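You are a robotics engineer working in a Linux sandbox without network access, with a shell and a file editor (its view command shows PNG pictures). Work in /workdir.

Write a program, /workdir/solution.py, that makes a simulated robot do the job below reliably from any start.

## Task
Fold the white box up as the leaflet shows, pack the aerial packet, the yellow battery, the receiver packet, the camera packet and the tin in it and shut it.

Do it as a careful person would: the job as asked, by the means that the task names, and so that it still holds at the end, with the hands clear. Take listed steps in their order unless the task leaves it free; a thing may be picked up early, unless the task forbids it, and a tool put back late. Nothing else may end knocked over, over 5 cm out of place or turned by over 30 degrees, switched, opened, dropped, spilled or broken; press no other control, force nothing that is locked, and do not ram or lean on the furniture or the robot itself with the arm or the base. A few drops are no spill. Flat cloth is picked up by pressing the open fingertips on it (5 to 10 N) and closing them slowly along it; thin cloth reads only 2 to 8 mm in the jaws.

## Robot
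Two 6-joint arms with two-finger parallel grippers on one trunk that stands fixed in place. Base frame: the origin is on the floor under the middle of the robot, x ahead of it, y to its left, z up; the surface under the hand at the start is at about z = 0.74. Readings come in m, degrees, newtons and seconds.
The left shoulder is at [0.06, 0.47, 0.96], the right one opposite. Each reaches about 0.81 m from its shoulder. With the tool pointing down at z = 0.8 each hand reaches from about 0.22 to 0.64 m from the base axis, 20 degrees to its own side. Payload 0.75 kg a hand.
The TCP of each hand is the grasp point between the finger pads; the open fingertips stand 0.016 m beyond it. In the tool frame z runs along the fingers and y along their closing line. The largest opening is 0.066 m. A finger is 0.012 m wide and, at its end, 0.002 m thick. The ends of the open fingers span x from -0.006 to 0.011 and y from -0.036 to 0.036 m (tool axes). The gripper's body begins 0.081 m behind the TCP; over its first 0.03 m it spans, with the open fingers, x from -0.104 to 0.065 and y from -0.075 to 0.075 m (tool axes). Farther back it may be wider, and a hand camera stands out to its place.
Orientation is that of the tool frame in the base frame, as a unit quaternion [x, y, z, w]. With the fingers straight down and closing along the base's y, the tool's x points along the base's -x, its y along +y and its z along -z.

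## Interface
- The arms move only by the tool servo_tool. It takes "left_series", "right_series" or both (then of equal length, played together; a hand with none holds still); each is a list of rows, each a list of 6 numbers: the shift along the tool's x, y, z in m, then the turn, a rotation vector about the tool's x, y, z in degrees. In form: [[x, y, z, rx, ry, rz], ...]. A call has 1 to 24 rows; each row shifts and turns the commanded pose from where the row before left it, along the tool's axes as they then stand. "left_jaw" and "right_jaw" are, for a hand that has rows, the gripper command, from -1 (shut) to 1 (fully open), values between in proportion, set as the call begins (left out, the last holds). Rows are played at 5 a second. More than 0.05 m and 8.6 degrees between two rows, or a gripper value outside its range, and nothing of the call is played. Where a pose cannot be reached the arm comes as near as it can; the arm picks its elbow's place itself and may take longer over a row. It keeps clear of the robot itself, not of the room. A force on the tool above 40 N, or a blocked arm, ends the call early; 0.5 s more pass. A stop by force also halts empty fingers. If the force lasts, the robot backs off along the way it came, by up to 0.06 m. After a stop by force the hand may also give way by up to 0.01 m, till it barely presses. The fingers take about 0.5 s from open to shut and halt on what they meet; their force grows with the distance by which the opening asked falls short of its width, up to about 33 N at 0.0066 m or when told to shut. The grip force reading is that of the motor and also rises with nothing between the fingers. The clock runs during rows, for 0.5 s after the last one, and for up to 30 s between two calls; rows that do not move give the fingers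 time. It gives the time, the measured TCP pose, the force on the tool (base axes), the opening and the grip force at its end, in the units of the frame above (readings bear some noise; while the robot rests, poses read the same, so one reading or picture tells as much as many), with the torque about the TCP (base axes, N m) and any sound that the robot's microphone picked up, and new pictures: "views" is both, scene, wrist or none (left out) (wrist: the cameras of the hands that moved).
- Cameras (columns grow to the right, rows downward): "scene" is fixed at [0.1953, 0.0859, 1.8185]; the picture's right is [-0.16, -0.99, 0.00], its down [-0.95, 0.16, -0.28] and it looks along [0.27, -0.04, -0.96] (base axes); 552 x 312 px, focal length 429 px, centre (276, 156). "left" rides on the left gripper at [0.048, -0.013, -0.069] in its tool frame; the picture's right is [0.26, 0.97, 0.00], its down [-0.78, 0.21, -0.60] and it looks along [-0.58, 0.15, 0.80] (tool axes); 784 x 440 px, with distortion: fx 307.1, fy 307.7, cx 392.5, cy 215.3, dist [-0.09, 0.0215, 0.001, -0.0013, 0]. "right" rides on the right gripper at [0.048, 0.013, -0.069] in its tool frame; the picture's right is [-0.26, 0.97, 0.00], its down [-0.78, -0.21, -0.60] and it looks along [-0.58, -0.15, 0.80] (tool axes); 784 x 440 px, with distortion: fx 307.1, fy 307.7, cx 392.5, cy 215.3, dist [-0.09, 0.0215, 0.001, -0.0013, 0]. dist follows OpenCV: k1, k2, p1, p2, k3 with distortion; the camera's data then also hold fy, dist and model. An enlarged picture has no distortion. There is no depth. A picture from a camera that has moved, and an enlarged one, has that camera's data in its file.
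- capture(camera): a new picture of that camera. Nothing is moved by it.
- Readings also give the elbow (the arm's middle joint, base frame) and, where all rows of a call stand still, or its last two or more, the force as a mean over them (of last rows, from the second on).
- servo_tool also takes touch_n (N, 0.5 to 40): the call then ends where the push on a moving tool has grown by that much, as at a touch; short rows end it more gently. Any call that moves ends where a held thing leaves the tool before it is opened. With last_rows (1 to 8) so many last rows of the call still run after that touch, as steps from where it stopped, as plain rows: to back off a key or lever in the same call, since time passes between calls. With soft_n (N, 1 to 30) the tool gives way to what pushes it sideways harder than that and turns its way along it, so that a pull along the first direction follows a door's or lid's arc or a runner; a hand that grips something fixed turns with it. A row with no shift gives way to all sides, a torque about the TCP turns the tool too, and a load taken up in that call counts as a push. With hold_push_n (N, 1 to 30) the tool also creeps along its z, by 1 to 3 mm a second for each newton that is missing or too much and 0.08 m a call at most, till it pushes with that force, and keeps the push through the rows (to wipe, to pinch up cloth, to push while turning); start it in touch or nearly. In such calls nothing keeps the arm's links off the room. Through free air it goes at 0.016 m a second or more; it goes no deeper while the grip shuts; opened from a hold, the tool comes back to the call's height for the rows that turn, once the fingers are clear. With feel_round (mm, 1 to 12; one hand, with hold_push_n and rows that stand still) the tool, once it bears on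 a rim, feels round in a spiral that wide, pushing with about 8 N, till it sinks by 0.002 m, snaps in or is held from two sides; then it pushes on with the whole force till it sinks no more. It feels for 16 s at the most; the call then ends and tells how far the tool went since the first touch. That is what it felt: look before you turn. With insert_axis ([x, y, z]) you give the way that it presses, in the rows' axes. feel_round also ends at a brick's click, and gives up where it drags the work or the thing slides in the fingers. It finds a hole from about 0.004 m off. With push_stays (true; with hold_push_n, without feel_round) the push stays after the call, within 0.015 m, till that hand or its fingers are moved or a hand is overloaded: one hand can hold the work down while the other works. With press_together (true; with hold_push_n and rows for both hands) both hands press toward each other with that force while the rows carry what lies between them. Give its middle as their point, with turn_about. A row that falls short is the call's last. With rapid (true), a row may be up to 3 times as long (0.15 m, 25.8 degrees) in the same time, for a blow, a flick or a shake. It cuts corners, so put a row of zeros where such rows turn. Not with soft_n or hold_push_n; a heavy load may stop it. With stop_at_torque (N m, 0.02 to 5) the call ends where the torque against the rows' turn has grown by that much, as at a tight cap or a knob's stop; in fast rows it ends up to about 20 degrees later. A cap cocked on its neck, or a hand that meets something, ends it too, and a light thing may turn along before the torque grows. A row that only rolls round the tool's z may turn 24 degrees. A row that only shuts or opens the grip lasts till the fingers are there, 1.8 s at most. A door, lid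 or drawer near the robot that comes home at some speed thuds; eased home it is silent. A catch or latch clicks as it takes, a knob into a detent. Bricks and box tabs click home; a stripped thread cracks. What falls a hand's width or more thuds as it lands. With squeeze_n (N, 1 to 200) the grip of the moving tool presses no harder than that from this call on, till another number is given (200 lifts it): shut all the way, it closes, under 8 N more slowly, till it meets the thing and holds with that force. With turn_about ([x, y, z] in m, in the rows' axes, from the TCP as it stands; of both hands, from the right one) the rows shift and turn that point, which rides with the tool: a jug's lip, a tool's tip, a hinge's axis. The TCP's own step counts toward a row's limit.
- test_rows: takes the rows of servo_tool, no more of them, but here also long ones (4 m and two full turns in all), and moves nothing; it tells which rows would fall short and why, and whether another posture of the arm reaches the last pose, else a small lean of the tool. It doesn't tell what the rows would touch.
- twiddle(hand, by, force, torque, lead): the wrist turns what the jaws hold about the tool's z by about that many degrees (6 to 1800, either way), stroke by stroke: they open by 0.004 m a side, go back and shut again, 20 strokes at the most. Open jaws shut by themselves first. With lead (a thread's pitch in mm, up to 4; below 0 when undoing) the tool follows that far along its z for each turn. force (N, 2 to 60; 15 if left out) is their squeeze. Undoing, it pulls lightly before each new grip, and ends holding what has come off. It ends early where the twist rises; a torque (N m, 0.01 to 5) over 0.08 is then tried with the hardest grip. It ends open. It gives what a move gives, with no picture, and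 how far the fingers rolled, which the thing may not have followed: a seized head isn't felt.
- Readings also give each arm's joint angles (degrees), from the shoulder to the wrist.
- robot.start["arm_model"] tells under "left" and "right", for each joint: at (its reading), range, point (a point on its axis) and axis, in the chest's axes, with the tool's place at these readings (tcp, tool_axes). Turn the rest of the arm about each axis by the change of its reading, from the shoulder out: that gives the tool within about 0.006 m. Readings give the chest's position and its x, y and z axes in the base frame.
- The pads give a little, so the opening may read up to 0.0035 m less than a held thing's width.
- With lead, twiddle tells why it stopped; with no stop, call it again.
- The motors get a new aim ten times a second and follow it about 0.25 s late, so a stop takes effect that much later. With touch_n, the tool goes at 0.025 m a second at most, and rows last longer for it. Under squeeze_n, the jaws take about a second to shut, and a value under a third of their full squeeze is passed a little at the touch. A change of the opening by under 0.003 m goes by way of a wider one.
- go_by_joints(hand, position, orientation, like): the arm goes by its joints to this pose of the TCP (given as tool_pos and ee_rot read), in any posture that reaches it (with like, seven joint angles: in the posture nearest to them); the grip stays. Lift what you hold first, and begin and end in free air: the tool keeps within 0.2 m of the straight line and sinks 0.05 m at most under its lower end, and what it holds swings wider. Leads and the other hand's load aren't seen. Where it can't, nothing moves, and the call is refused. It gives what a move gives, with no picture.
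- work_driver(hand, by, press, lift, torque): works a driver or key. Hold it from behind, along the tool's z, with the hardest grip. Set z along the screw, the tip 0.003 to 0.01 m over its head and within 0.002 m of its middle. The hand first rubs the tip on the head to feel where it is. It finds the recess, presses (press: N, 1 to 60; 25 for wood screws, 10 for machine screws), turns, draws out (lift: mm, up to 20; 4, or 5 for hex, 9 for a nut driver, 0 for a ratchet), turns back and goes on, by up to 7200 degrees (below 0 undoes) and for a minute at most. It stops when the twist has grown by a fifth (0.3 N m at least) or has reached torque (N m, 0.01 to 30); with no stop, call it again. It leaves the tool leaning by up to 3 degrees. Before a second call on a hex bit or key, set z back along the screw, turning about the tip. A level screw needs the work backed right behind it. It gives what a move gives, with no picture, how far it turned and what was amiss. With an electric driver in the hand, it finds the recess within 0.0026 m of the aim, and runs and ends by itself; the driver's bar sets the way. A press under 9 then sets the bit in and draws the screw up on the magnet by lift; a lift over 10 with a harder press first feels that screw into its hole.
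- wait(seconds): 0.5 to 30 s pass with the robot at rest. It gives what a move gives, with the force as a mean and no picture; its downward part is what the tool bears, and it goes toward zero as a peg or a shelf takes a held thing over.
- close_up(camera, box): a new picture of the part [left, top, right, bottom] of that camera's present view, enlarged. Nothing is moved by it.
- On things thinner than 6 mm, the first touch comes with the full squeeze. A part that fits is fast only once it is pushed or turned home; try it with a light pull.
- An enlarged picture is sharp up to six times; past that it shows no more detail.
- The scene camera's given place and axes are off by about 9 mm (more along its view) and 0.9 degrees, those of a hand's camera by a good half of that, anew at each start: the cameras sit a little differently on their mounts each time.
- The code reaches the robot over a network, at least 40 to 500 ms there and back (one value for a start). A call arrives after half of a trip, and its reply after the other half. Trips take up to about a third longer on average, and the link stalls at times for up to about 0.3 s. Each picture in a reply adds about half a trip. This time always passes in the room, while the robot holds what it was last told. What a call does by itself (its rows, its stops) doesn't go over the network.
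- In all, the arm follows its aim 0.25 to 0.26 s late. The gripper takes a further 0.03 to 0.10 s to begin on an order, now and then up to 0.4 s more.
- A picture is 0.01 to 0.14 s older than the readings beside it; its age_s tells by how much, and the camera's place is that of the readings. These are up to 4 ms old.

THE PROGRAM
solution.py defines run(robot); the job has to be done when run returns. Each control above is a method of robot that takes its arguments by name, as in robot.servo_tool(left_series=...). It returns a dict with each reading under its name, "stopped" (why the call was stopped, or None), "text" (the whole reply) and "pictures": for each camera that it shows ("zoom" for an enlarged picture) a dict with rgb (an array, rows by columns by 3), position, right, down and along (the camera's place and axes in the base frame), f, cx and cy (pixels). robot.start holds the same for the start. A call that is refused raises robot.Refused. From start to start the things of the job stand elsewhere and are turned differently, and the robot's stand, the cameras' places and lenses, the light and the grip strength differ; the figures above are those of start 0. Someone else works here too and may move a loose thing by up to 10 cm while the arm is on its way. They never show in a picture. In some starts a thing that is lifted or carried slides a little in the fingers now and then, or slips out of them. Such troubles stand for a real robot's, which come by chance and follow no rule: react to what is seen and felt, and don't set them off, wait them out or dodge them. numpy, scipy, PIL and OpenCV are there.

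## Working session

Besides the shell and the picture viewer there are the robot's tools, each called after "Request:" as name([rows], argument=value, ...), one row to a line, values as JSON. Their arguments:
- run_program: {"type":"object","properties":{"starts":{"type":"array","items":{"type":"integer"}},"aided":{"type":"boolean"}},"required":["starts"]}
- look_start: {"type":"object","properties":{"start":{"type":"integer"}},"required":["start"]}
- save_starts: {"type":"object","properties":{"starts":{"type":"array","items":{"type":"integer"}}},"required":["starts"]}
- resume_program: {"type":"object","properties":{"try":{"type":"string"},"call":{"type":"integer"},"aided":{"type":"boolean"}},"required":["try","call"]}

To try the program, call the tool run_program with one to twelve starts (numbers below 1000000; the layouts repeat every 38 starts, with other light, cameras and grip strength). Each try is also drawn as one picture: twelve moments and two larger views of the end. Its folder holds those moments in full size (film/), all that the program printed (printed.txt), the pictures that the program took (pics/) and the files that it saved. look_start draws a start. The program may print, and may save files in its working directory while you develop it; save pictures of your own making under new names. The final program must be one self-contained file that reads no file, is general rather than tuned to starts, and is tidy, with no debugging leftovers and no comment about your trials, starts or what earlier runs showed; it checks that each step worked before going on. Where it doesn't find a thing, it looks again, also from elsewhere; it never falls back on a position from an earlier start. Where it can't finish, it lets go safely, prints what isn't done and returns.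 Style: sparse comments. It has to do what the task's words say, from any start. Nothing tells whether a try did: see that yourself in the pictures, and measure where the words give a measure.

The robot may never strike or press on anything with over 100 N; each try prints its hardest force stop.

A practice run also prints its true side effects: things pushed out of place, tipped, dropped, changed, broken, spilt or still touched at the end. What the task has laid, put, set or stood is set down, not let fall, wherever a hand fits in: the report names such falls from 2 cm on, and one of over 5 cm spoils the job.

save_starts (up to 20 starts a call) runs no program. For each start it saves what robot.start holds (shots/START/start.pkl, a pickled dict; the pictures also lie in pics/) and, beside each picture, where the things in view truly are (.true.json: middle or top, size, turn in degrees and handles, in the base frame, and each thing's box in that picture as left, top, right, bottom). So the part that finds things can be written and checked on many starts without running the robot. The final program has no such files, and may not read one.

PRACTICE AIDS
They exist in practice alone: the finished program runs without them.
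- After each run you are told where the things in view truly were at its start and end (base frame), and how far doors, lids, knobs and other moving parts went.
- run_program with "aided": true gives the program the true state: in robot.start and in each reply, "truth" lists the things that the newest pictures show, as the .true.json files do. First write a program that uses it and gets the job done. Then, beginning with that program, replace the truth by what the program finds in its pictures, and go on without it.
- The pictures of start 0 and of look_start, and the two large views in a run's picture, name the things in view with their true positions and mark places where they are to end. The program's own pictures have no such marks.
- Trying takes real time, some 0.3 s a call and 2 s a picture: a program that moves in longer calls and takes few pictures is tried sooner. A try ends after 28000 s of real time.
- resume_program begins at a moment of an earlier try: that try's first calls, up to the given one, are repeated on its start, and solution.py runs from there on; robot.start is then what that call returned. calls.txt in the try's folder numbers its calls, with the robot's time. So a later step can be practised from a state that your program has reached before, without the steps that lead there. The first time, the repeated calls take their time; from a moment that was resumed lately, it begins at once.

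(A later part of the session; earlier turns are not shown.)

```bash
cd /workdir; cat fold.py
```

```text
from hand import *

# ---------------------------------------------------------------- folding
# Creases spring back, so each one is bent well past its angle.

SIDES = {1: 'far', -1: 'near'}
ENDS = {1: 'back', -1: 'front'}


def ray(angle):
    return np.array([cos(angle), sin(angle)])


class Lever:
    """Turns a panel with the pad of an open hand on its edge. Places and forces are (outward, up) from the crease."""

    def __init__(self, bench, end, name, crease, length, along, tilt, lean=8):
        self.bench, self.arm, self.name, self.length = bench, bench.arm(end), name, length
        self.crease, self.out = np.array([*crease, 0.0]), PANELS[name][2]
        self.along, self.tilt, self.lean = along, tilt, lean
        self.pivot, self.aimed, self.turned, self.push, self.give = np.array([-1.5, 0.5]), 0, 0, 0, 0

    def tip(self):
        tip = self.bench.where(self.arm, -self.out) - self.crease
        return np.array([tip @ self.out, tip[2]])

    def force(self):
        force = self.bench.felt(self.arm)
        return np.array([force @ self.out, force[2]])

    def pose(self, place, load=(0, 0, 0), lean=None):
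        R, axes = shovel(self.out, lean or self.lean, self.tilt, self.along), np.array([self.out, Z, self.along])
        return self.bench.pose(self.crease + place @ axes[:2], R, -self.out, load=load @ axes)

    def arc(self, angle, push, drive, radius=None, lean=None):
        load = np.r_[drive * ray(angle + 90) - push * ray(angle), self.give * min(1, push / 8)]
        return self.pose(self.pivot + (radius or self.length) * ray(angle), load, lean)

    def go(self, path, brace=0, **options):
        self.bench.press({self.arm: path}, brace=brace * self.out, **{'step': 0.005, **options})

    def hover(self, outside, height):
        self.bench.travel(self.arm, self.pose((self.length + outside, 110)), OPEN)
        self.go(self.pose((self.length + outside, height)), step=0.03, free=True)

    def meet(self, angle=0, outside=0):
        """Sets the pad against the edge, as low as the table allows."""
        u, z = (self.length + 4) * ray(angle)
        self.go([self.pose((u + outside, z + 8)), self.pose((u, z + 6))], step=0.012, free=True)
        height = z + 4
        for _ in range(8):
            self.go(self.pose((u, height)))
            above = self.tip()[1] - z
            if above < 0.8 or above < 2.5 and self.force()[1] > 8:
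                break
            height -= np.clip(above, 1, 2)
        self.pivot[1], self.give = np.clip(above, -1, 1.5), 0
        self.go(self.arc(angle, 8, -3), 4)
        self.aimed = angle + 1

    def pry(self, wanted, angle):
        """Lifts the edge by friction, pushing with the wanted force and giving way along it; False if it slips."""
        self.push, self.turned = 8, 0
        for _ in range(20):
            self.go(self.arc(self.aimed, self.push, 1), min(0.5 * self.push, 8))
            arm = self.tip() - self.pivot
            radius = np.linalg.norm(arm)
            if radius < self.length - 7.5:
                return False
            self.turned, pushed = azimuth(arm), self.force() @ arm / radius
            if self.turned > angle:
                return True
            self.push += np.clip(0.6 * (wanted - pushed), -3, 4)
            self.give = np.clip(self.give + 0.5 * self.bench.felt(self.arm) @ self.along, -10, 10)
            self.aimed += 4 * (pushed > wanted - 3 or self.turned > 3)
        return False

    def leave(self):
        u, z = self.tip()
        self.go([self.pose((u + 3, z + 2)), self.pose((self.length + 8, z + 2)), self.pose((self.length + 6, z + 14))],
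                step=0.01, free=True)

    def swing(self, top, deep, lay):
        """Carries the panel on to its top angle, while the pad slides onto its face; returns the way back."""
        def pose(angle):
            radius = self.length - deep * np.clip((angle - 40) / 35, 0, 1)
            return self.arc(angle, self.push * np.clip((75 - angle) / 40, 0, 1), 1 + angle / 40, radius, lean(angle))

        def lean(angle):
            return np.interp(angle, [60, top], [self.lean, lay])

        self.go([pose(angle) for angle in np.linspace(self.aimed + 4, top, 18)], 4, step=0.008)
        return [self.pose((self.length - deep) * ray(angle) + [0, 3], lean=lean(angle))
                for angle in np.arange(top - 15, 55, -15)]

    def bear_down(self, top, deep, lay, wanted):
        """Leans on the panel a little more at a time, till it has the wanted angle."""
        for drive in 1 + top / 40 + np.arange(1, 9):
            self.bench.rig.wait(1.5)
            if azimuth(self.tip() - [0, CARD / 2]) + 2.4 > wanted:
                return
            self.go(self.arc(top, 0, drive, self.length - deep, lay), 4)

    def fold(self, top, push, dwell=0, deep=12, lay=25, wanted=None):
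        """A first pry gives the crease a slight set, so that for the second the pad gets below the edge."""
        angles = self.bench.world.angles
        self.hover(5, 30 + self.length * sin(min(angles[self.name], 60)))
        for more in (0, 2, -2, 4, 0, -3, 2, 5):
            self.bench.look(self.arm, choices({self.name: angles[self.name] + np.arange(-8, 13, 2)}))
            angle = angles[self.name]
            if angle > 40:
                self.aimed, self.push = angle - 30, 0
                break
            self.meet(max(0, angle - 8))
            if self.pry(10 if angle > 2.5 else push + more, max(20, angle + 5)) and angle > 2.5:
                break
            angles[self.name] = max(angle, 0.55 * (self.turned - 13))
            self.leave()
        else:
            raise Trouble(f'the {self.name} did not lift')
        back = self.swing(top, deep, lay)
        if wanted:
            self.bear_down(top, deep, lay, wanted)
        if dwell:
            self.bench.rig.wait(dwell)
        angles[self.name] = max(min(angle, top), 0.6 * (wanted or top) - 2)
        self.go(back + [self.pose((0.6 * self.length, 75)), self.pose((30, 110))], step=0.012, free=True)


def hold_floor(bench, end, y, force=22):
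    bench.hold(bench.arm(end), (0, y), pointing(-80 * end, 42), force)


def hold_lid(bench, point):
    bench.hold(bench.arm(-1), point, pointing(68, 42), 24)


def fold_side(bench, s, top=141, wanted=144):
    """The side has to stay nearly upright: leaning out, it would hold its ears up against the front wall's rim."""
    bench.station(*((0, 153) if s > 0 else (153, 0)), (-70, 0))
    hold_floor(bench, 1, 22, 24)
    lever = Lever(bench, -1, SIDES[s] + ' side', (101.5 * s, -30), 48.2, Y, 35 if s > 0 else 12)
    lever.fold(top, 14, 8, wanted=wanted)
    if wanted:
        bench.world.angles.update({f'{SIDES[s]} {end} ear': -12 for end in ENDS.values()})


def fold_ear(bench, s, end, gap):
    """One pad turns the ear in; then the other pinches it against the side, which the first one backs."""
    out, arm, name = s * X, bench.arm(end), f'{SIDES[s]} {ENDS[end]} ear'
    angles, tilt = bench.world.angles, 38 if s > 0 else 20

    def outer(x, y, z=14):
        return bench.pose([s * x, end * y, z], shovel(out, 6, tilt, -end * Y), -out)

    def inner(x, y, width=54, z=16):
        return bench.pose([s * x, end * y, z], shovel(out, 0, tilt, -end * Y), out, width)

    sweep = [(101.5 - 42 * sin(a), 78.3 + 42 * cos(a)) for a in np.linspace(min(angles[name], -4) - 26, 0, 4)]
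    reach = max(sweep)[0] + 8
    bench.station(*((0, reach) if s > 0 else (reach, 0)), (40 * end, 170 * end))
    hold_floor(bench, -end, -55 * end, 18)
    if angles[name] < 50:
        bench.travel(arm, outer(*sweep[0], 100), OPEN)
        bench.move({arm: outer(*sweep[0], 70)})
        bench.look(arm)
        bench.move({arm: outer(*sweep[0])}, step=0.02)
        bench.press({arm: [outer(*p) for p in sweep[1:] + [(80, 115), (66, 98), (61, 82)]]}, step=0.01)
        bench.move({arm: [outer(60, 95), outer(70, 125), outer(75, 150)]}, step=0.015)
        angles[name] = 55
    else:
        bench.travel(arm, inner(76, 145, z=100), OPEN)
        bench.look(arm)
    bench.move({arm: inner(76, 145)}, jaws={arm: 54}, step=0.02)
    bench.press({arm: [inner(76, 104), inner(68, 86), inner(67, 72)]}, step=0.01)
    for x, y, width in ((67, 62, 36), (75, 50, 26), (100 - gap, 50, gap), (74, 52, 26), (66, 62, 36)):
        bench.press({arm: inner(x, y, width)}, jaws={arm: width}, step=0.004, rest=2)
    angles[name] = 88
    bench.move({arm: [inner(66, 78, 40), inner(66, 98, 40), inner(66, 105, 40, 100)]}, step=0.015)


class Roll:
    """Rolls the front wall over its ears and pinches its tabs home. Places are (inward, up) from its crease."""

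    def __init__(self, bench):
        self.bench, self.arm, self.load = bench, bench.arm(-1), np.zeros(2)

    def pose(self, place, lean, width=2, load=(0, 0)):
        return self.bench.pose([0, place[0] - 81.7, place[1]], shovel(-Y, lean, 0, X), -Y, max(width, 2), [0, *load])

    def tip(self):
        return self.bench.where(self.arm, -Y)[1:] + [81.7, 0]

    def step(self, leading, backing, brace=5, most=10, inward=10):
        """Brings the two fingertips to their places, pushing by up to so many newtons."""
        lean, width = azimuth(leading - backing), min(OPEN, np.linalg.norm(leading - backing))
        for _ in range(3):
            self.load = np.clip(self.load, -most, [inward, most])
            pose = self.pose(leading, lean, width, self.load)
            self.bench.press({self.arm: pose}, brace=-brace * Y, jaws={self.arm: width})
            miss = leading - self.tip()
            self.load += [0.9, 0.6] * miss
            if (abs(miss) < [1.5, 4]).all() or np.linalg.norm(self.arm.force) > 24:
                return

    @staticmethod
    def fingers(front, rolled, radius):
        """The places of a fingertip on the inner wall, so far from the rim, and of one that backs the front wall."""
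        up = 180 - front
        leading = [0, 1.5] + 47.9 * ray(up) + 6.9 * ray(up - min(90, 0.85 * rolled))
        leading += radius * ray(up - rolled) + 1.5 * ray(up - rolled + 90)
        height = np.interp(rolled, [45, 90, 135, 150], [36, 33, 25, 20])
        return leading, [0, 1.5] + height * ray(up) + 1.8 * ray(up + 90)

    def pinch(self, height, lean, width, down=0, squeeze=200):
        opening = 1000 * self.arm.width
        self.bench.press({self.arm: self.pose((opening - 1.5, height), lean, opening, (1, -down))},
                         jaws={self.arm: width}, step=0.004, turn=3, rest=3, squeeze_n=squeeze)

    def latch(self):
        """Pinches and rocks the two walls, and strokes the inner one down with a light grip, till both tabs click."""
        rig, clicks = self.bench.rig, self.bench.rig.clicks
        for down in (8, 12, 15):
            for pinch in ((24, 0, 20), (20, 0, 0), (20, -8, 0), (20, 4, 0), (20, -8, 0), (20, 2, 0),
                          (20, 2, 0, 0, 7), (10, 2, 0, down, 7), (10, 2, 20)):
                self.pinch(*pinch)
                if rig.clicks > clicks + 1:
                    return True
        return False

    def edge_height(self):
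        R, p = panel_frame('inner', self.bench.world.angles)
        return (R @ [0, -182.7, 0] + p)[2]

    def get_under(self):
        bench, arm, angles = self.bench, self.arm, self.bench.world.angles
        lever = Lever(bench, -1, 'front', (0, -81.7), 101, X, 0)
        lever.hover(5, 30 + self.edge_height())
        for more in (0, 2, -2, 4, None):
            bench.look(arm, choices({'front': [angles['front']], 'rim': range(0, 44, 3), 'inner': [0]}))
            if self.edge_height() > 9:
                break
            if more is None:
                raise Trouble('the front wall did not lift')
            lever.meet(max(0, math.degrees(self.edge_height() / 101) - 2))
            lever.pry(13 + more, 35)
            angles['rim'] = max(angles['rim'], 0.7 * (lever.turned - 10))
            lever.leave()
        way = [self.pose((-125, 70), 30), self.pose((-125, 25), 45), self.pose((-118, 11), 45)]
        bench.move({arm: way}, jaws={arm: 0}, step=0.02)
        bench.move({arm: self.pose((-108, 7), 45)}, step=0.004)
        places = [(-100, 5.5)] + [78 * ray(180 - angle) + [0, 1.5] for angle in (5, 20, 35, 50)]
        bench.press({arm: [self.pose(place, 45) for place in places]}, step=0.01)

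    def stand_up(self):
        """Raises the front wall: by the inner wall while that is straight enough, else from behind."""
        bench, angles = self.bench, self.bench.world.angles
        front, rolled = angles['front'], angles['rim'] + angles['inner']
        if front < 35:
            self.get_under()
            rolled = 36
        else:
            bench.travel(self.arm, self.pose((-70, 130), 30), 0 if rolled < 66 else OPEN)
            bench.move({self.arm: self.pose((-60, 70), 45) if rolled < 66 else self.pose((-40, 86), 70, OPEN)})
        angles.update(front=55, rim=45, inner=max(10, rolled - 45))
        if rolled < 66:
            for leading in (76 * ray(180 - angle) + [0, 1.5] for angle in (65, 80, 92)):
                self.step(leading, leading - 56 * ray(45), 3)
        else:
            for angle, lean, width in ((front - 10, 70, 66), (65, 70, 66), (78, 70, 66), (84, 60, 58), (84, 50, 50)):
                backing = self.fingers(angle, 45, 0)[1]
                self.step(backing + width * ray(lean), backing)
        return rolled

    def follow(self, *stages):
        for front, rolled, radius in stages:
            inward = np.interp(rolled, [70, 76, 100, 135], [3, 1, 1, 10])
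            self.step(*self.fingers(front, rolled, radius), most=10 if rolled < 105 else 16, inward=inward)
            if rolled > 100 and np.linalg.norm(self.arm.force) > 35:
                raise Trouble('the inner wall is stuck')

    def run(self):
        bench, arm = self.bench, self.arm
        bench.station(0, 0)
        hold_floor(bench, 1, 45)
        begun = self.stand_up()
        radius = 26
        if begun < 80:
            stages = (84, 36, 30), (85, 50, 28), (85, 65, 27), (84, 75, 26)
            self.follow(*(stage for stage in stages if stage[1] > begun - 12))
            radius = np.clip(np.linalg.norm(self.tip() - [1, 49.4]) - 6.9, 17, 29)
        # Pressed against the sides, the front wall would jam them before the rim has pushed the ears down.
        stages = (86.5, 77), (85.5, 87), (85.5, 95), (86.5, 101), (88, 109), (89, 121), (90, 135), (90, 150)
        self.follow(*((front, rolled, np.interp(rolled, [101, 150], [radius, 33]))
                      for front, rolled in stages if rolled > min(begun - 12, 100)))
        if self.latch():
            bench.world.angles.update({'front': 90, 'rim': 80, 'inner': 100, 'near side': 89, 'far side': 89,
                                       'near front ear': 90, 'far front ear': 90})
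            self.pinch(self.tip()[1], 0, 20)
            place, lean, width = self.tip() + [5, 0], 0, 32
        else:
            bench.world.angles.update(front=52, rim=50, inner=60)
            self.pinch(22, 0, 20)
            self.load = np.zeros(2)
            self.follow((88, 150, 30), (82, 130, 30), (66, 112, 30))
            place, lean, width = np.array([5, 72]), 40, OPEN
        bench.press({arm: self.pose(place, lean, width)}, jaws={arm: width}, rest=3)
        bench.move({arm: self.pose(place + [0, 90], lean, width)})


def fold_wing(bench, s, top=150, dwell=5):
    bench.station(*((0, 141) if s > 0 else (141, 0)), (205, 290))
    hold_lid(bench, (0, 200))
    lever = Lever(bench, 1, SIDES[s] + ' wing', (97.1 * s, 245), 40.3, -Y, 35 if s > 0 else 12)
    lever.fold(top, 15 if s > 0 else 13, dwell, deep=10)


def fold_flap(bench, top=100):
    """The flap keeps some spring: that is what holds the lid shut."""
    bench.station(0, 0)
    hold_lid(bench, (-14, 208))
    Lever(bench, 1, 'flap', (25, 282.6), 40.2, X, 5, 14).fold(top, 17, deep=10, lay=20)


class Lid:
    """Raises and shuts the lid. Places are (y, z) in the middle plane of the box."""

    def __init__(self, bench):
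        self.bench, self.rear, self.front = bench, bench.arm(1), bench.arm(-1)

    def behind(self, place, lean, width=0, load=(0, 0)):
        return self.bench.pose([0, *place], shovel(Y, lean, 0, X), -Y, width, [0, *load])

    def before(self, place, lean, width=0, load=(0, 0)):
        return self.bench.pose([0, *place], shovel(-Y, lean, 0, X), -Y, width, [0, *load])

    def lift(self):
        """The lid's crease is the weaker one, so the back wall needs a finger wedged under the lid's hinge."""
        bench, rear, angles = self.bench, self.rear, self.bench.world.angles
        bench.station(0, 0, ease=4)
        bench.hold(self.front, bench.free_spot(), pointing(-90, -20), 24)
        if angles['back'] + angles['lid'] < 20:
            lever = Lever(bench, 1, 'lid', (0, 129.6), 154.5, X, 0)
            lever.hover(36, 60 + 150 * sin(angles['lid']))
            bench.look(rear)
            lever.meet(max(0, angles['lid'] - 2), 30)
            if not lever.pry(10, 30):
                raise Trouble('the lid did not lift')
            lever.swing(70, 8, 15)
            angles['lid'] = 22
            places = 146 * ray(55), 146 * ray(40), (165, 100), (175, 160)
            lever.go([lever.pose(place, lean=12) for place in places], step=0.02, free=True)
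        else:
            bench.travel(rear, self.behind((340, 170), 20))
        bench.move({rear: [self.behind((320, 120), 40), self.behind((300, 40), 57)]}, jaws={rear: 0}, step=0.02)
        way = [((263, 30), 57), ((252, 60), 62), ((215, 108), 65), ((168, 138), 65),
               ((140, 46), 62), ((141, 30), 52), ((140, 6), 47), ((121, 7), 47)]
        bench.press({rear: [self.behind(place, lean) for place, lean in way]}, step=0.015)
        for angle in (25, 45, 60):
            load = 4.5 * np.array([-sin(angle), 0.5 * cos(angle)])
            pose = self.behind(37 * ray(angle) + [81.6, 1.5], np.interp(angle, [10, 50], [47, 60]), load=load)
            bench.press({rear: pose}, brace=-0.6 * load[0] * Y)
        angles.update(back=27, lid=36)
        bench.move({rear: [self.behind((125, 18), 54), self.behind((150, 20), 54)]}, step=0.015)
        bench.let_go()

    def on_flap(self, lid, flap):
        hinge = np.array([80.6, 47.7]) + 153 * ray(90 + lid)
        return hinge + 26 * ray(90 + lid + flap) + 1.5 * ray(lid + flap)

    def lay_over(self):
        """The rear hand stands the back wall up and tips the lid forward, while a front fingertip stays the box."""
        bench, rear, front = self.bench, self.rear, self.front
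        bench.travel(front, self.before((-125, 110), 50), 0)
        bench.move({front: [self.before((-105, 42), 50), self.before((-84, 42), 50)]}, step=0.02)
        if bench.where(rear)[2] > 60:
            bench.travel(rear, self.behind((330, 130), 40), 0)
            bench.move({rear: [self.behind((290, 58), 60), self.behind((220, 32), 60)]}, step=0.02)
        bench.move({rear: [self.behind((175, 30), 60), self.behind((185, 22), 72, OPEN)]}, jaws={rear: OPEN}, step=0.02)
        stages = [((135, 18), 72, 0), ((120, 20), 73, 2), ((108, 24), 75, 4), ((96, 28), 77, 6), ((83, 31), 78, 6),
                  ((83, 33), 55, 6), ((83, 34), 35, 6), ((87, 35), 35, 0)]
        for place, lean, push in stages:
            bench.press({rear: self.behind(place, lean, OPEN, (-push, -2 * (lean < 50))),
                         front: self.before((-84, 42), 50, load=(0.8 * push, 0))}, turn=4)

    def tuck(self):
        """A front fingertip bends the flap in and carries it down behind the front wall."""
        bench, rear, front = self.bench, self.rear, self.front
        way = [self.before((-125, 44), 50), self.before((-120, 130), 63, 36), self.before(self.on_flap(56, 52), 63, 36)]
        bench.move({front: way}, jaws={front: 36}, step=0.02)
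        stages = [(self.on_flap(69, 52), 0, 35), (self.on_flap(69, 72), 3, 35), (self.on_flap(70, 88), 6, 34),
                  (self.on_flap(71, 97), 8, 33), ((-66, 70), 11, 32), ((-66, 62), 11, 28), ((-66, 55), 11, 24)]
        for place, push, lean in stages:
            bench.press({front: self.before(place, 63, 36, (push, -1 - 2 * (push > 10))),
                         rear: self.behind((85, 35), lean, OPEN, (-0.7 * push, -2))}, step=0.004, turn=4)
        bench.press({front: self.before((-74, 57), 63, 36), rear: self.behind((87, 34), 23, OPEN, (0, -4))}, step=0.004)
        bench.move({front: [self.before((-95, 70), 60, 36), self.before((-100, 110), 40)]}, step=0.015)

    def shut(self):
        bench, rear, front = self.bench, self.rear, self.front
        self.lay_over()
        self.tuck()
        way = [self.before((-55, height), 40, load=(0, -push)) for height, push in ((95, 0), (56, 4), (51, 10))]
        bench.press({front: way}, jaws={front: 0})
        bench.world.angles.update(back=88, lid=92, flap=88)
        bench.move({rear: [self.behind((95, 45), 19, OPEN), self.behind((100, 110), 19, OPEN)]}, step=0.015)
        bench.move({front: [self.before((-55, 58), 40), self.before((-55, 120), 40)]}, step=0.01)
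        bench.park(rear)
```

```bash
cd /workdir; cat pack.py
```

```text
from fold import *

# ---------------------------------------------------------------- packing

SLOTS = {'aerial packet': (-7, 0), 'yellow battery': (56, -25), 'receiver packet': (-56, -29),
         'camera packet': (-56, 36), 'tin': (56, 42)}

Plan = collections.namedtuple('Plan', 'arm turn take opening width put point toward')


class Packer:
    """Finds, moves and packs the things. Places are in the base frame, in millimetres."""

    def __init__(self, bench):
        self.bench, self.world, self.things = bench, bench.world, bench.world.things
        self.caution = 4

    def note(self, view, wanted):
        seen = self.world.spot_things(view, wanted)
        self.things.update(seen)
        return seen

    def search(self, names, least=0):
        """Looks over the table, from more and more places, till these things have shown; returns the pictures."""
        def look(arm, x, y):
            bench.park(bench.other(arm))
            views.append(bench.wide_view(arm, (x, -y * SIGN[arm.side])))
            missing.difference_update(self.note(views[-1], missing))

        bench, missing, views = self.bench, set(names), []
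        for place in ((430, 330), (430, 130), (540, 250), (340, 420), (520, 430), (330, 200), (560, 80), (330, 540)):
            side = sum(self.things[name].centre[1] for name in missing if name in self.things)
            for arm in sorted(bench.rig.arms.values(), key=lambda a: SIGN[a.side] * side):
                if missing or len(views) < least:
                    bench.attempt(lambda: look(arm, *place))
        if missing:
            raise Trouble('not found: ' + ', '.join(missing))
        return views

    def close_look(self, arm, name, toward):
        """Whether the thing shows near its place; a second look leans away, as glare may hide it."""
        bench, world = self.bench, self.world
        for lean, sight in ((0, 21), (22, 15)):
            centre = self.things[name].centre
            outward = np.cross(rz(bench.bearing(arm, centre)) @ X, Z)
            bench.park(bench.other(arm))
            pose = bench.gaze(arm, centre, 200, lambda more: spin(outward, lean + more) @ pointing(toward, 0), sight)
            bench.travel(arm, pose, OPEN)
            view = bench.shoot(arm)
            if abs(world.to_box(centre)[:2]).max() < 100 and world.angles['front'] > 45 and not bench.track(view):
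                bench.locate()
            if name in self.note(view, [name]):
                return True
        return False

    def obstacles(self, name):
        points = [thing.edges() for other, thing in self.things.items() if other != name]
        card = border_points(self.world.angles, 20)
        return np.vstack(points + [self.world.to_base(card[card[:, 2] > 20])])

    @staticmethod
    def grasp(centre, height, toward, tilt):
        R = pointing(toward, tilt)
        tip = centre + rz(toward) @ [8 * sin(tilt), 0, 6.5 - height / 2 + 5 * abs(sin(tilt))]
        return tip / 1000 - R @ TIP, R

    def cost(self, arm, pose, width, obstacles):
        ends = pose, raised(pose, 0.075)
        if not all(within_reach(arm.side, end, 32) for end in ends):
            return np.inf
        joints, balls = [inverse(arm.side, end) for end in ends], 1000 * hull(arm.side, pose, width / 1000)
        room = (np.linalg.norm(balls[:, None, :3] - obstacles, axis=2) - balls[:, 3:]).min()
        stand = (np.hypot(np.maximum(balls[:, 0] - 175, 0), np.maximum(balls[:, 2] - 835, 0)) - balls[:, 3]).min()
        leeway = 1000 * self.bench.rig.leeway(arm.side, pose, width / 1000)
        if room < -7 or stand < 12 or leeway < self.caution or any(q[4] < 8 or abs(q[3]) > 85 for q in joints):
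            return np.inf
        strain = max(max(0, 48 - q[2]) + max(0, 15 - q[4]) + 0.06 * abs(q[5]) + 0.05 * abs(q[3]) for q in joints)
        return 3 * max(0, 6 - room) + 2 * max(0, 24 - leeway) + strain

    def plan(self, name, places):
        """The cheapest way to take a thing to one of places(arm, turn): each a cost, a point and a tool azimuth."""
        thing, obstacles, best = self.things[name], self.obstacles(name), (np.inf, None)
        turns = range(0, 360, 20) if thing.round else (0, 180) + (90, 270) * int(thing.size[0] < 56)
        for arm in self.bench.rig.arms.values():
            for turn in turns:
                width = thing.size[1 if turn % 180 == 0 else 0]
                for tilt in (0, 8, 16, 24, 32, 40, 46, -8):
                    take = self.grasp(thing.centre, thing.size[2], thing.yaw + turn, tilt)
                    first, opening = min((self.cost(arm, take, w, obstacles) + 0.4 * (OPEN - w) + 0.3 * abs(tilt), w)
                                         for w in np.minimum(OPEN, width + np.array([40, 22, 12])))
                    for extra, point, toward in places(arm, 0 if thing.round else turn) if first < best[0] else ():
                        if first + extra < best[0]:
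                            put = self.grasp(point + thing.size[2] / 2 * Z, thing.size[2], toward, tilt)
                            total = first + extra + self.cost(arm, put, width + 6, obstacles)
                            if total < best[0]:
                                best = total, Plan(arm, turn, take, opening, width, put, point, toward)
        return best[1]

    def carry(self, arm, thing, pose, height):
        rig = self.bench.rig
        above = raised(pose, height)
        way = [drawn_in(arm.side, (np.r_[p[:2], above[0][2]], R)) for p, R in rig.sweep(arm, above)]
        return rig.move({arm: rig.skirt(arm, way, thing.size[0] / 2000)}, step=0.03)

    def reach(self, arm, pose, step):
        """A straight move. In a stretched arm the joints' friction may read as a push, so there it goes on."""
        for _ in range(4):
            stop = self.bench.rig.move({arm: pose}, step=step)
            if not stop or 'force' not in stop or arm.joints[2] > 48:
                break
        return stop

    def lower(self, arm, pose):
        """Goes down to a pose or a touch, taking out the arm's error on the way; returns why it stopped, or None."""
        rig = self.bench.rig
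        for height in (0.026, 0.026, 0.01):
            stop = self.reach(arm, raised(pose, height), 0.015)
            if stop:
                return stop
        free = arm.feel()[2]
        for height in (0.005, 0.002, 0, 0):
            if rig.move({arm: raised(pose, height)}, step=0.003) or arm.feel()[2] > max(free, 0) + 6:
                break
            if arm.pose[0][2] < pose[0][2] + 0.0015:
                break
        return 'something is in the way' if arm.pose[0][2] > pose[0][2] + 0.009 else None

    def prepare(self, name, places):
        """A plan that rests on a close look at the thing, or None."""
        for _ in range(4):
            plan, before = self.plan(name, places), self.things[name]
            if plan is None:
                return None
            if not self.close_look(plan.arm, name, before.yaw + plan.turn):
                self.search([name])
            elif np.linalg.norm(self.things[name].centre - before.centre) < 30:
                break
        return self.plan(name, places)

    def grip(self, name, plan):
        bench, arm = self.bench, plan.arm
        bench.park(bench.other(arm))
        bench.rig.travel(arm, raised(plan.take, 0.075))
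        bench.move({arm: arm.goal}, jaws={arm: plan.opening}, rest=2)
        stop = self.lower(arm, plan.take) or bench.rig.move({arm: arm.goal}, jaws={arm: 0}, rest=4, free=False)
        if stop or abs(1000 * arm.width - plan.width + 1) > 5:
            self.caution = min(20, self.caution + 4)
            raise Trouble(f'the {name} was not gripped')

    def transfer(self, name, places):
        """Takes a thing to one of the places, or back if something stops it; False if there is no way to."""
        bench, rig, plan = self.bench, self.bench.rig, self.prepare(name, places)
        if plan is None:
            return False
        arm, thing, point, toward = plan.arm, self.things[name], plan.point, plan.toward
        walls = self.world.angles['front'] > 45
        height = 0.058 if walls else 0.04
        self.grip(name, plan)
        stop = (self.reach(arm, raised(plan.take, height), 0.02) or self.carry(arm, thing, plan.put, height)
                or self.lower(arm, plan.put))
        if stop and 1000 * arm.width > plan.width - 8:
            point, toward = thing.centre - thing.size[2] / 2 * Z, thing.yaw + plan.turn
            rig.move({arm: raised(arm.goal, plan.take[0][2] + height - arm.goal[0][2])}, step=0.02)
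            self.carry(arm, thing, plan.take, height)
            self.lower(arm, plan.take)
        if 1000 * arm.width < plan.width - 8:
            print(f'The {name} slipped out of the fingers.')
            point = np.r_[1000 * arm.pose[0][:2], 1000 * TABLE]
        self.things[name] = Thing(name, point + thing.size[2] / 2 * Z, toward - plan.turn, thing.size)
        rig.move({arm: arm.goal}, jaws={arm: plan.width + 7}, rest=3, free=False)
        bench.rise(arm, 110)
        if not self.close_look(arm, name, toward):
            self.search([name])
        if stop and walls:
            bench.park(bench.arm(1))
            bench.locate()
        return True

    def draw_near(self, name):
        """Drags a thing that cannot be gripped toward a shoulder, with a fingertip on its top."""
        bench, centre = self.bench, self.things[name].centre
        arm = bench.rig.arms['left' if centre[1] > 0 else 'right']
        bearing = bench.bearing(arm, centre)
        if not self.close_look(arm, name, bearing):
            return self.search([name])
        thing, obstacles = self.things[name], self.obstacles(name)
        for off, tilt in itertools.product((0, 30, -30, 60, -60, 90, -90), (15, 30, 45, 55)):
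            R, shifts = pointing(bearing, tilt), np.linspace(0, -50, 6)[:, None] * (rz(bearing + off) @ X)
            way = [((thing.centre + thing.size[2] / 2 * Z + shift) / 1000 - R @ TIP, R) for shift in shifts]
            swept = np.vstack([thing.edges() + shift for shift in shifts[2:]])
            room = np.linalg.norm(swept[:, None] - obstacles, axis=2).min()
            if room > 7 and all(self.cost(arm, pose, 0, obstacles) < 99 for pose in way):
                bench.travel(arm, raised(way[0], 0.075), 0)
                bench.move({arm: raised(way[0], 0.008)}, step=0.02)
                bench.press({arm: [(*pose, -7 * Z) for pose in way]})
                thing.centre += shifts[-1]
                return bench.rise(arm, 110)
        raise Trouble(f'the {name} cannot be reached')

    def work_areas(self):
        """The cells of the table that blank and fingers will need; and with them those that a hand may brush."""
        world, home = self.world, self.bench.home
        back = home(min(398, self.bench.room_behind([(153, -70), (153, 0), (150, 135), (150, -135)], 35)))
        area = np.any([world.footprint(place, 15) for place in np.linspace(world.place, back, 8)], axis=0)
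        area |= world.footprint(back, 48) | world.footprint(home(402), 48)
        across, along = np.moveaxis((GRID[..., :2] - home()[:2]) @ world.mirror[:2, :2], -1, 0)
        area |= (abs(across + 15) < 70) & (along > -290) & (along < 365)
        return area, area | (abs(across) < 48) & (abs(along) < 362)

    def in_area(self, area, points):
        i, j = np.round((points[:, :2] - GRID[0, 0, :2]) / CELL).astype(int).T
        return area[np.clip(i, 0, area.shape[0] - 1), np.clip(j, 0, area.shape[1] - 1)].any()

    def handy(self, arm, point, yaw):
        """Whether a thing that lay so could be taken with the tilt that reaching into the box needs."""
        q = inverse(arm.side, self.grasp(point + 11 * Z, 22, yaw, 28))
        return q is not None and q[4] > 14 and abs(q[3]) < 80

    def table_places(self, name, barred, shunned):
        """Free spots on either side where a thing may lie with its length toward the shoulder."""
        thing, spots = self.things[name], {}
        others = np.vstack([other.edges() for other in self.things.values() if other is not thing])
        for arm in self.bench.rig.arms.values():
            found = []
            for x, y in itertools.product(range(320, 530, 20), range(260, 490, 20)):
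                point = np.array([x, -y * SIGN[arm.side], 1000 * TABLE])
                for yaw in self.bench.bearing(arm, point) + np.array([0, -35, 35]):
                    edges = Thing(name, point, yaw, thing.size).edges()
                    room = np.linalg.norm(edges[:, None, :2] - others[:, :2], axis=2).min()
                    room = min([room] + [prop.distance(edges).min() - 20 for prop in self.bench.rig.props])
                    on_table = edges[:, 0].min() > 280 and edges[:, 0].max() < 565 and abs(edges[:, 1]).max() < 505
                    if room > 14 and on_table and not self.in_area(barred, edges):
                        cost = max(0, 45 - room) + 0.03 * np.linalg.norm(point - thing.centre) + 0.05 * max(0, y - 420)
                        cost += 30 * self.in_area(shunned, edges) + 90 * (not self.handy(arm, point, yaw))
                        found.append((cost, point, yaw))
            spots[arm] = sorted(found, key=lambda c: c[0])[:16]
        return lambda arm, turn: [(cost, point, yaw + turn + flip)
                                  for cost, point, yaw in spots[arm] for flip in (0, 180)]

    def slot(self, name):
        x, y = SLOTS[name]
        return np.array([x if name == 'aerial packet' else x * self.world.mirror[1, 1], y, CARD])

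    def slot_places(self, name):
        return lambda arm, turn: [(0, self.world.to_base(self.slot(name)), self.world.place[2] + toward)
                                  for toward in (90, -90) if turn % 180 == 0]

    def inside(self, name):
        x, y, _ = self.world.to_box(self.things[name].corners()).T
        return abs(x).max() < 89 and y.min() > -67 and y.max() < 74

    def packed(self, name):
        thing = self.things[name]
        askew = 0 if thing.round else abs(wrap(2 * (thing.yaw - self.world.place[2] - 90))) / 2
        off = np.linalg.norm((self.world.to_box(thing.centre) - self.slot(name))[:2])
        return self.inside(name) and off < 10 and askew < 12

    def clear(self):
        """Lays aside the things that are in the way of the folding and, if there is room, those close to it."""
        def within(area):
            return [name for name, thing in self.things.items() if self.in_area(area, thing.edges())]

        def lay_aside(names, area):
            return any(self.transfer(name, self.table_places(name, grown(area, 5), grown(wanted, 5))) for name in names)

        (needed, wanted), tried = self.work_areas(), set()
        for _ in range(18):
            names, close = within(needed), [name for name in within(wanted) if name not in tried]
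            if names:
                self.bench.attempt(lambda: lay_aside(names, needed) or self.draw_near(names[0]))
            elif close:
                tried.add(close[0])
                self.bench.attempt(lambda: lay_aside(close[:1], wanted))
            else:
                return
        raise Trouble('no room could be made for the folding')

    def pack_one(self, name):
        self.bench.station(0, 0, ease=6)
        if not self.transfer(name, self.slot_places(name)):
            barred = self.world.footprint(self.world.place, 45)
            if not self.transfer(name, self.table_places(name, barred, barred)):
                self.draw_near(name)

    def check(self):
        """Looks into the box, and seeks each thing whose colour is not where it was put."""
        bench, world = self.bench, self.world
        bench.park(bench.arm(1))
        view = bench.top_view(-1, [0, -25, 20], 260)
        bench.track(view)
        masks, pose = view.masks(world.tints[view.side]), world.camera(view)
        for name, thing in list(self.things.items()):
            rim = thing.centre + (thing.edges() - thing.centre) * [0.7, 0.7, 1]
            if view.sample(masks[name], view.project(rim, pose)).mean() < 0.4:
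                arm = bench.arm(1 if self.slot(name)[1] > 0 else -1)
                if not self.close_look(arm, name, world.place[2] + 90 * SIGN[arm.side]):
                    self.search([name])

    def pack(self):
        bench, tries = self.bench, dict.fromkeys(SLOTS, 0)
        bench.insist(lambda: bench.park(*bench.rig.arms.values()))
        bench.insist(lambda: bench.station(0, 0))
        for _ in range(24):
            names = [name for name in SLOTS if not (self.packed(name) or tries[name] > 2 and self.inside(name))]
            if names:
                name = min(names, key=lambda k: (tries[k] > 4, not self.inside(k)))
                tries[name] += 1
                bench.attempt(lambda: self.pack_one(name))
            elif bench.attempt(self.check) and all(map(self.inside, SLOTS)):
                return
        raise Trouble('not all things could be packed')
```

```bash
cd /workdir; cat hand.py
```

```text
from eye import *

# ---------------------------------------------------------------- the hands at the box

def shovel(out, lean, tilt, along):
    """A tool that closes across an edge; it leans outward by lean and points along the edge by tilt."""
    return spin(np.cross(Z, out), lean) @ pointing(azimuth(along), tilt)


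def within_reach(side, pose, bend=38):
    q = inverse(side, pose)
    return q is not None and q[2] > bend and (q > LIMITS[:, 0] + 4).all() and (q < LIMITS[:, 1] - 4).all()


def drawn_in(side, pose):
    """The pose, or the nearest one toward the shoulder that the arm reaches."""
    inward = unit((SHOULDER[side] - pose[0]) * [1, 1, 0])
    poses = ((pose[0] + d * inward, pose[1]) for d in np.arange(0, 0.2, 0.005))
    return next((p for p in poses if within_reach(side, p)), pose)


def choices(ranges):
    return [dict(zip(ranges, values)) for values in itertools.product(*ranges.values())]


class Bench:
    """Both hands at work. Places (mm), turns and forces are in the box frame unless called base."""

    def __init__(self, robot):
        self.rig = Rig(robot)
        self.world = World(self.rig)
        self.holder, self.held, self.wanted, self.down = None, None, 0, 0
        self.overviews, self.nearest = [], 240

    def arm(self, end):
        """The arm at the lid's end (1) or at the front end (-1)."""
        return self.rig.arms['left' if end * self.world.mirror[1, 1] > 0 else 'right']

    def other(self, arm):
        return self.rig.other(arm)

    def corner(self, R, facing, width):
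        """In the tool frame: the shut fingertips, or the lowest corner of the pad that faces this way."""
        if facing is None:
            return TIP
        side = -np.sign(R[:, 1] @ self.world.R @ facing)
        return TIP + [0.005 * np.clip(-10 * R[2, 0], -1, 1), side * width / 2000, 0]

    def pose(self, point, R, facing=None, width=OPEN, load=(0, 0, 0)):
        R = self.world.R @ R @ self.world.mirror
        return self.world.to_base(point) / 1000 - R @ self.corner(R, facing, width), R, self.world.R @ load

    def where(self, arm, facing=None):
        p, R = arm.pose
        return self.world.to_box(1000 * (p + R @ self.corner(R, facing, 1000 * arm.width)))

    def felt(self, arm):
        return arm.feel() @ self.world.R

    def move(self, paths, brace=None, **options):
        """A move, while the holding hand pushes sideways by brace. Card that leaves the jaws is no reason to stop."""
        paths = {a: listed(path) for a, path in paths.items()}
        for _ in range(10):
            if self.holder:
                load = self.world.R @ ((0, 0, 0) if brace is None else brace) - self.down * Z
                paths[self.holder] = [(*self.held, load)]
            stop = self.rig.move(paths, **options)
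            if stop is None:
                missing = self.wanted - self.holder.feel()[2] if self.holder else 0
                self.down = np.clip(self.down + 0.6 * missing * (not -5 < missing < 3), 5, 40)
                return
            self.nearest += 5 * ('body' in stop)
            if 'left the tool' not in stop:
                break
            paths = {a: path[int(np.argmin([gap(a.pose, p)[0] for p in path])):] for a, path in paths.items()}
        raise Trouble(stop)

    def press(self, paths, **options):
        self.move(paths, **{'step': 0.008, 'free': False, **options})

    def rise(self, arm, height=130):
        short = TABLE + height / 1000 - arm.goal[0][2]
        if short > 0.01:
            self.move({arm: drawn_in(arm.side, raised(arm.goal, short))})

    def travel(self, arm, pose, width=None):
        self.rise(arm, 100)
        if self.rig.apart(arm, pose) < 0.01 and not self.holder:
            self.park(self.other(arm))
        self.rig.travel(arm, pose)
        if width is not None and abs(1000 * arm.width - width) > 2:
            self.move({arm: pose}, jaws={arm: width}, rest=2)

    def park(self, *arms):
        for arm in arms:
            if arm is self.holder:
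                self.let_go()
            if gap(arm.goal, REST[arm.side])[0] > 0.01:
                self.travel(arm, REST[arm.side])

    def hold(self, arm, point, R, force=22):
        """Holds the box down with shut fingertips."""
        self.wanted = force
        if self.holder is not arm or np.linalg.norm(self.where(arm)[:2] - point) > 9:
            self.park(self.other(arm))
            self.let_go()
            self.travel(arm, self.pose([*point, 120], R), 0)
            self.move({arm: [self.pose([*point, z], R) for z in (40, 11)]}, step=0.02)
            self.holder, self.held, self.down = arm, self.pose([*point, 5], R)[:2], 0.55 * force
        for _ in range(7):
            self.press({})
            if arm.feel()[2] > force - 3:
                return
        raise Trouble('the card was not felt under the holding hand')

    def let_go(self):
        if self.holder:
            arm, up = self.holder, raised(self.held, 0.1)
            if self.rig.apart(arm, up) < 0.06:
                self.park(self.other(arm))
            self.holder = None
            self.move({arm: [self.held, up]}, step=0.02)

    def retreat(self):
        """Takes both hands off whatever they touch, backward along the fingers and up; the holding hand last."""
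        for arm in sorted(self.rig.arms.values(), key=lambda a: a is self.holder):
            p, R = arm.pose
            if p[2] < TABLE + 0.12:
                width, back = 1000 * arm.width + 10 * (arm is not self.holder), p - 0.04 * R[:, 2]
                way = back, np.r_[back[:2], max(back[2], TABLE + 0.14)]
                with contextlib.suppress(Trouble):
                    self.rig.move({arm: (p, R)}, jaws={arm: width}, rest=2, squeeze_n=200)
                with contextlib.suppress(Trouble):
                    self.rig.move({arm: [drawn_in(arm.side, (point, R)) for point in way]}, step=0.015)
        self.holder = None

    def attempt(self, action):
        """Whether the action ran through; if not, the hands are taken off."""
        try:
            action()
            return True
        except Trouble as trouble:
            print('Trying again:', trouble)
            self.retreat()
            self.world.loosen(5, 2)
            return False

    def insist(self, action):
        if not (self.attempt(action) or self.attempt(action)):
            action()

    # ------------------------------------------------------------ looking

    def shoot(self, arm):
        self.rig.wait(0.6)
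        view = View(self.rig.robot.capture(camera=arm.side)['pictures'][arm.side], arm)
        other = self.other(arm)
        view.balls = hull(other.side, other.pose, other.width)
        view.mask_fingers(self.world.mounts.get(arm.side) or given_mount(arm.side))
        return view

    def gaze(self, arm, target, distance, turn, sight=21):
        """The pose from which a base point shows above the open fingers; turn(more) leans more to reach farther."""
        eye = (self.world.mounts.get(arm.side) or given_mount(arm.side))[0]
        for farther, more in itertools.product((0, 50, 100), range(0, 40, 4)):
            R = turn(more)
            pose = (target - R @ (eye + (distance + farther) * ry(-sight) @ Z)) / 1000, R
            if within_reach(arm.side, pose) and self.rig.leeway(arm.side, pose, OPEN / 1000) > 0.02:
                return pose
        raise Trouble('no place to look from')

    def bearing(self, arm, point):
        return azimuth(point / 1000 - SHOULDER[arm.side])

    def wide_view(self, arm, target):
        inward, target = SIGN[arm.side] * X, np.r_[target, 1000 * TABLE]
        self.travel(arm, self.gaze(arm, target, 430, lambda more: spin(inward, 4 + more) @ pointing(0, -14)), OPEN)
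        return self.shoot(arm)

    def top_view(self, end, target, distance=240):
        arm, toward, target = self.arm(end), azimuth(self.world.R @ Y * -end), self.world.to_base(target)
        self.travel(arm, self.gaze(arm, target, distance, lambda more: pointing(toward, more), 15), OPEN)
        return self.shoot(arm)

    def track(self, view, options=None, moved=(2, 0.7), share=0):
        """Updates the box's place, and picks among options for its angles, from a picture; False if it does not fit."""
        self.world.loosen(*moved)
        fit = self.world.scan(view, options) if options else self.world.fit(view)
        if not fit.good or fit.share < share:
            return False
        self.world.accept(fit)
        return True

    def look(self, arm, options=None):
        if not self.track(self.shoot(arm), options):
            raise Trouble('the box is not where it was')

    def find_box(self, arm, mirrors=None):
        """Searches the table for the box; returns the picture that showed it."""
        world = self.world
        self.park(self.other(arm))
        for x, y in ((400, 0), (340, 90), (460, 40)):
            view = self.wide_view(arm, (x, -y * SIGN[arm.side]))
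            self.adjust_camera(view)
            fits, before = [], (world.state.copy(), world.cover.copy())
            for mirror in mirrors or [world.mirror]:
                world.mirror = mirror
                place = world.search(view)
                world.state[12:] = place
                world.loosen(60, 20)
                fits.append((world.fit(view, guess=world.in_box(world.camera(view), place)), mirror, place))
                world.state, world.cover = before[0].copy(), before[1].copy()
            fit, world.mirror, place = max(fits, key=lambda c: c[0].count * c[0].share)
            if fit.good and fit.count > 50:
                world.state[12:] = place
                world.accept(fit)
                return view
        raise Trouble('the box was not found')

    def adjust_camera(self, view):
        """Learns the table's colour and, from the clearest picture of the fingers, how the camera sits."""
        world = self.world
        if view.side not in world.tints:
            world.tints[view.side], world.clearest[view.side] = view.table_colour(), 0
            world.mounts[view.side] = given_mount(view.side)
        clearness, mount = find_mount(view)
        if clearness > world.clearest[view.side]:
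            world.clearest[view.side], world.mounts[view.side] = clearness, mount

    def calibrate(self):
        """Finds the flat blank, and learns from it where the hands truly are."""
        world, arms, self.overviews = self.world, list(self.rig.arms.values()), []
        self.move({arm: arm.goal for arm in arms}, jaws=dict.fromkeys(arms, OPEN), rest=2)
        for arm in arms[::-1]:
            state, cover = world.state.copy(), world.cover.copy()
            views = [self.find_box(arm, None if self.overviews else [np.diag([1.0, m, 1]) for m in (1, -1)])]
            end = 1 if arm is self.arm(1) else -1
            for across, height, tilt in ((0, 150, 8), (-45, 80, 20), (50, 70, 10)):
                point = np.array([across, 60 + 125 * end, height], float)
                point += max(0, 300 - world.to_base(point)[0]) * X
                self.travel(arm, drawn_in(arm.side, self.pose(point, pointing(-90 * end, tilt))))
                views.append(self.shoot(arm))
                self.adjust_camera(views[-1])
                if not self.track(views[-1], moved=(0, 0)):
                    views = [self.find_box(arm)]
            if world.clearest[arm.side] < 36:
                raise Trouble('the fingers do not show in their camera')
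            # With the camera's seat settled, the pictures are fitted anew.
            guesses = [world.in_box(world.camera(view), world.place) for view in views]
            world.state[:12], world.cover = state[:12], cover
            if self.overviews and np.linalg.norm(world.place - state[12:]) < 30:
                world.state[12:] = state[12:]
            else:
                world.loosen(60, 20)
            for fit in (world.fit(view, guess=guess) for view, guess in zip(views, guesses)):
                if fit.good:
                    world.accept(fit)
            self.overviews.append(views[0])

    def find_props(self, views):
        found = [self.world.spot_prop(name, self.overviews + views) for name in PROPS]
        self.rig.props = [prop for prop, support in found if support > 8]

    def survey(self, end, target, options=None, share=0.4):
        """Measures the box's place, and the angles of some creases, from above."""
        if any(self.track(self.top_view(end, target, distance), options, (3, 1), share) for distance in (240, 300)):
            return
        self.attempt(lambda: self.find_box(self.arm(end)))
        if not self.track(self.top_view(end, target, 270), options, (3, 1)):
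            raise Trouble('the folds could not be made out')

    def locate(self):
        """Measures the box's place. A standing front wall is seen from within, where its foot and rim differ."""
        arm, before = self.arm(-1), self.world.place.copy()
        if self.world.angles['front'] > 84:
            self.travel(arm, drawn_in(arm.side, self.pose([0, -50, 130], pointing(-90, -20))), OPEN)
            view = self.shoot(arm)
        else:
            view = self.top_view(-1, [0, -60, 0], 280)
        if not self.track(view, moved=(5, 1.5), share=0.4):
            self.find_box(arm)
        self.world.shift_contents(before)

    # ------------------------------------------------------------ sliding the box

    def home(self, x=398):
        return np.array([x, -67 * self.world.mirror[1, 1], 0])

    def room_behind(self, points, margin):
        """How far from the robot the box may lie before these points of it come near a prop."""
        points = np.asarray(points, float)[:, :2] @ self.world.mirror[:2, :2] + self.home(0)[:2]
        apart = np.reshape([prop.front() for prop in self.rig.props], (-1, 1, 2)) - points
        return apart[..., 0][abs(apart[..., 1]) < margin + 10].min(initial=1000) - margin

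    def station(self, near, far, along=(0, 0), ease=0):
        """Has the box lie square, where the fingers can work from -near to far across it and so far along it."""
        card, work = border_points(self.world.angles, 8), [(far, y) for y in np.linspace(*along, 12)]
        most = min(558 - far, 420, self.room_behind(work, 28), self.room_behind(card, 5))
        least = min(self.nearest + near, most - 12)
        goal = self.home(np.clip(398, least + 6, most - 6))
        for attempt in range(7):
            x, y, yaw = self.world.place
            slack = ease + max(0, attempt - 3)
            square = abs(y - goal[1]) < 11 + 2 * slack and abs(yaw) < 3 + slack
            if square and least - 2 * slack <= x <= most + 2 * slack:
                return
            self.slide(goal)
        raise Trouble('the box could not be slid into place')

    def free_spot(self):
        """A bare place on the floor of the box."""
        world = self.world
        taken = np.vstack([world.to_box(thing.edges())[:, :2] for thing in world.things.values()])
        spots = np.array([(x, y) for x in range(-40, 41, 2) for y in range(-30, 1, 5)])
        room = np.linalg.norm((spots[:, None] - taken) * [1, 0.7], axis=2).min(1)
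        room[[any(thing.covers(world.to_base([*spot, 0])) for thing in world.things.values()) for spot in spots]] = 0
        return spots[(np.minimum(room, 20) - 0.03 * abs(spots - [0, -15]).sum(1)).argmax()]

    def slide(self, goal):
        """Drags the box by two fingertips, as far apart as its flat parts allow."""
        world, spots = self.world, {}
        self.let_go()
        for end, y, wide in ((1, *((302, 55) if world.angles['flap'] < 6 else (245, 45))), (-1, -160, 65)):
            arm = self.arm(end)
            point = np.array([np.clip(385 - world.to_base([0, y, 0])[0], -wide, wide), y, 0])
            spots[arm] = point, pointing(self.bearing(arm, world.to_base(point)), 10)
        if world.angles['front'] > 6:
            spots[self.arm(-1)] = np.r_[self.free_spot(), 0], pointing(azimuth(world.R @ -Y), -20)

        def poses(place, height, pushes):
            origin, turn = np.r_[place[:2], 1000 * TABLE + height], rz(place[2]) @ world.mirror
            return {arm: ((origin + turn @ point) / 1000 - R @ TIP, R, -pushes[arm] * Z)
                    for arm, (point, R) in spots.items()}

        start, pushes = world.place.copy(), dict.fromkeys(spots, 0.0)
        for arm, pose in poses(start, 100, pushes).items():
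            self.travel(arm, pose, 0)
        self.move(poses(start, 12, pushes), step=0.02)
        pushes = dict.fromkeys(spots, 6.0)
        world.loosen(*(0.15 * np.array([np.linalg.norm((goal - start) * [1, 1, 3]), abs(goal - start)[2]]) + [4, 1]))
        for t in np.linspace(0, 1, 2 + int(np.linalg.norm((goal - start) * [1, 1, 4]) / 15)):
            world.state[12:] = start + t * (goal - start)
            self.press(poses(world.place, 4, pushes), step=0.006)
            for arm in spots:
                pushes[arm] = np.clip(pushes[arm] + 0.5 * (12 - arm.feel()[2]), 5, 16)
            if max(np.linalg.norm(arm.force) for arm in spots) > 30:
                break
        world.shift_contents(start)
        self.move(poses(world.place, 100, dict.fromkeys(spots, 0.0)), step=0.02)
        self.park(self.arm(1))
        self.locate()
```

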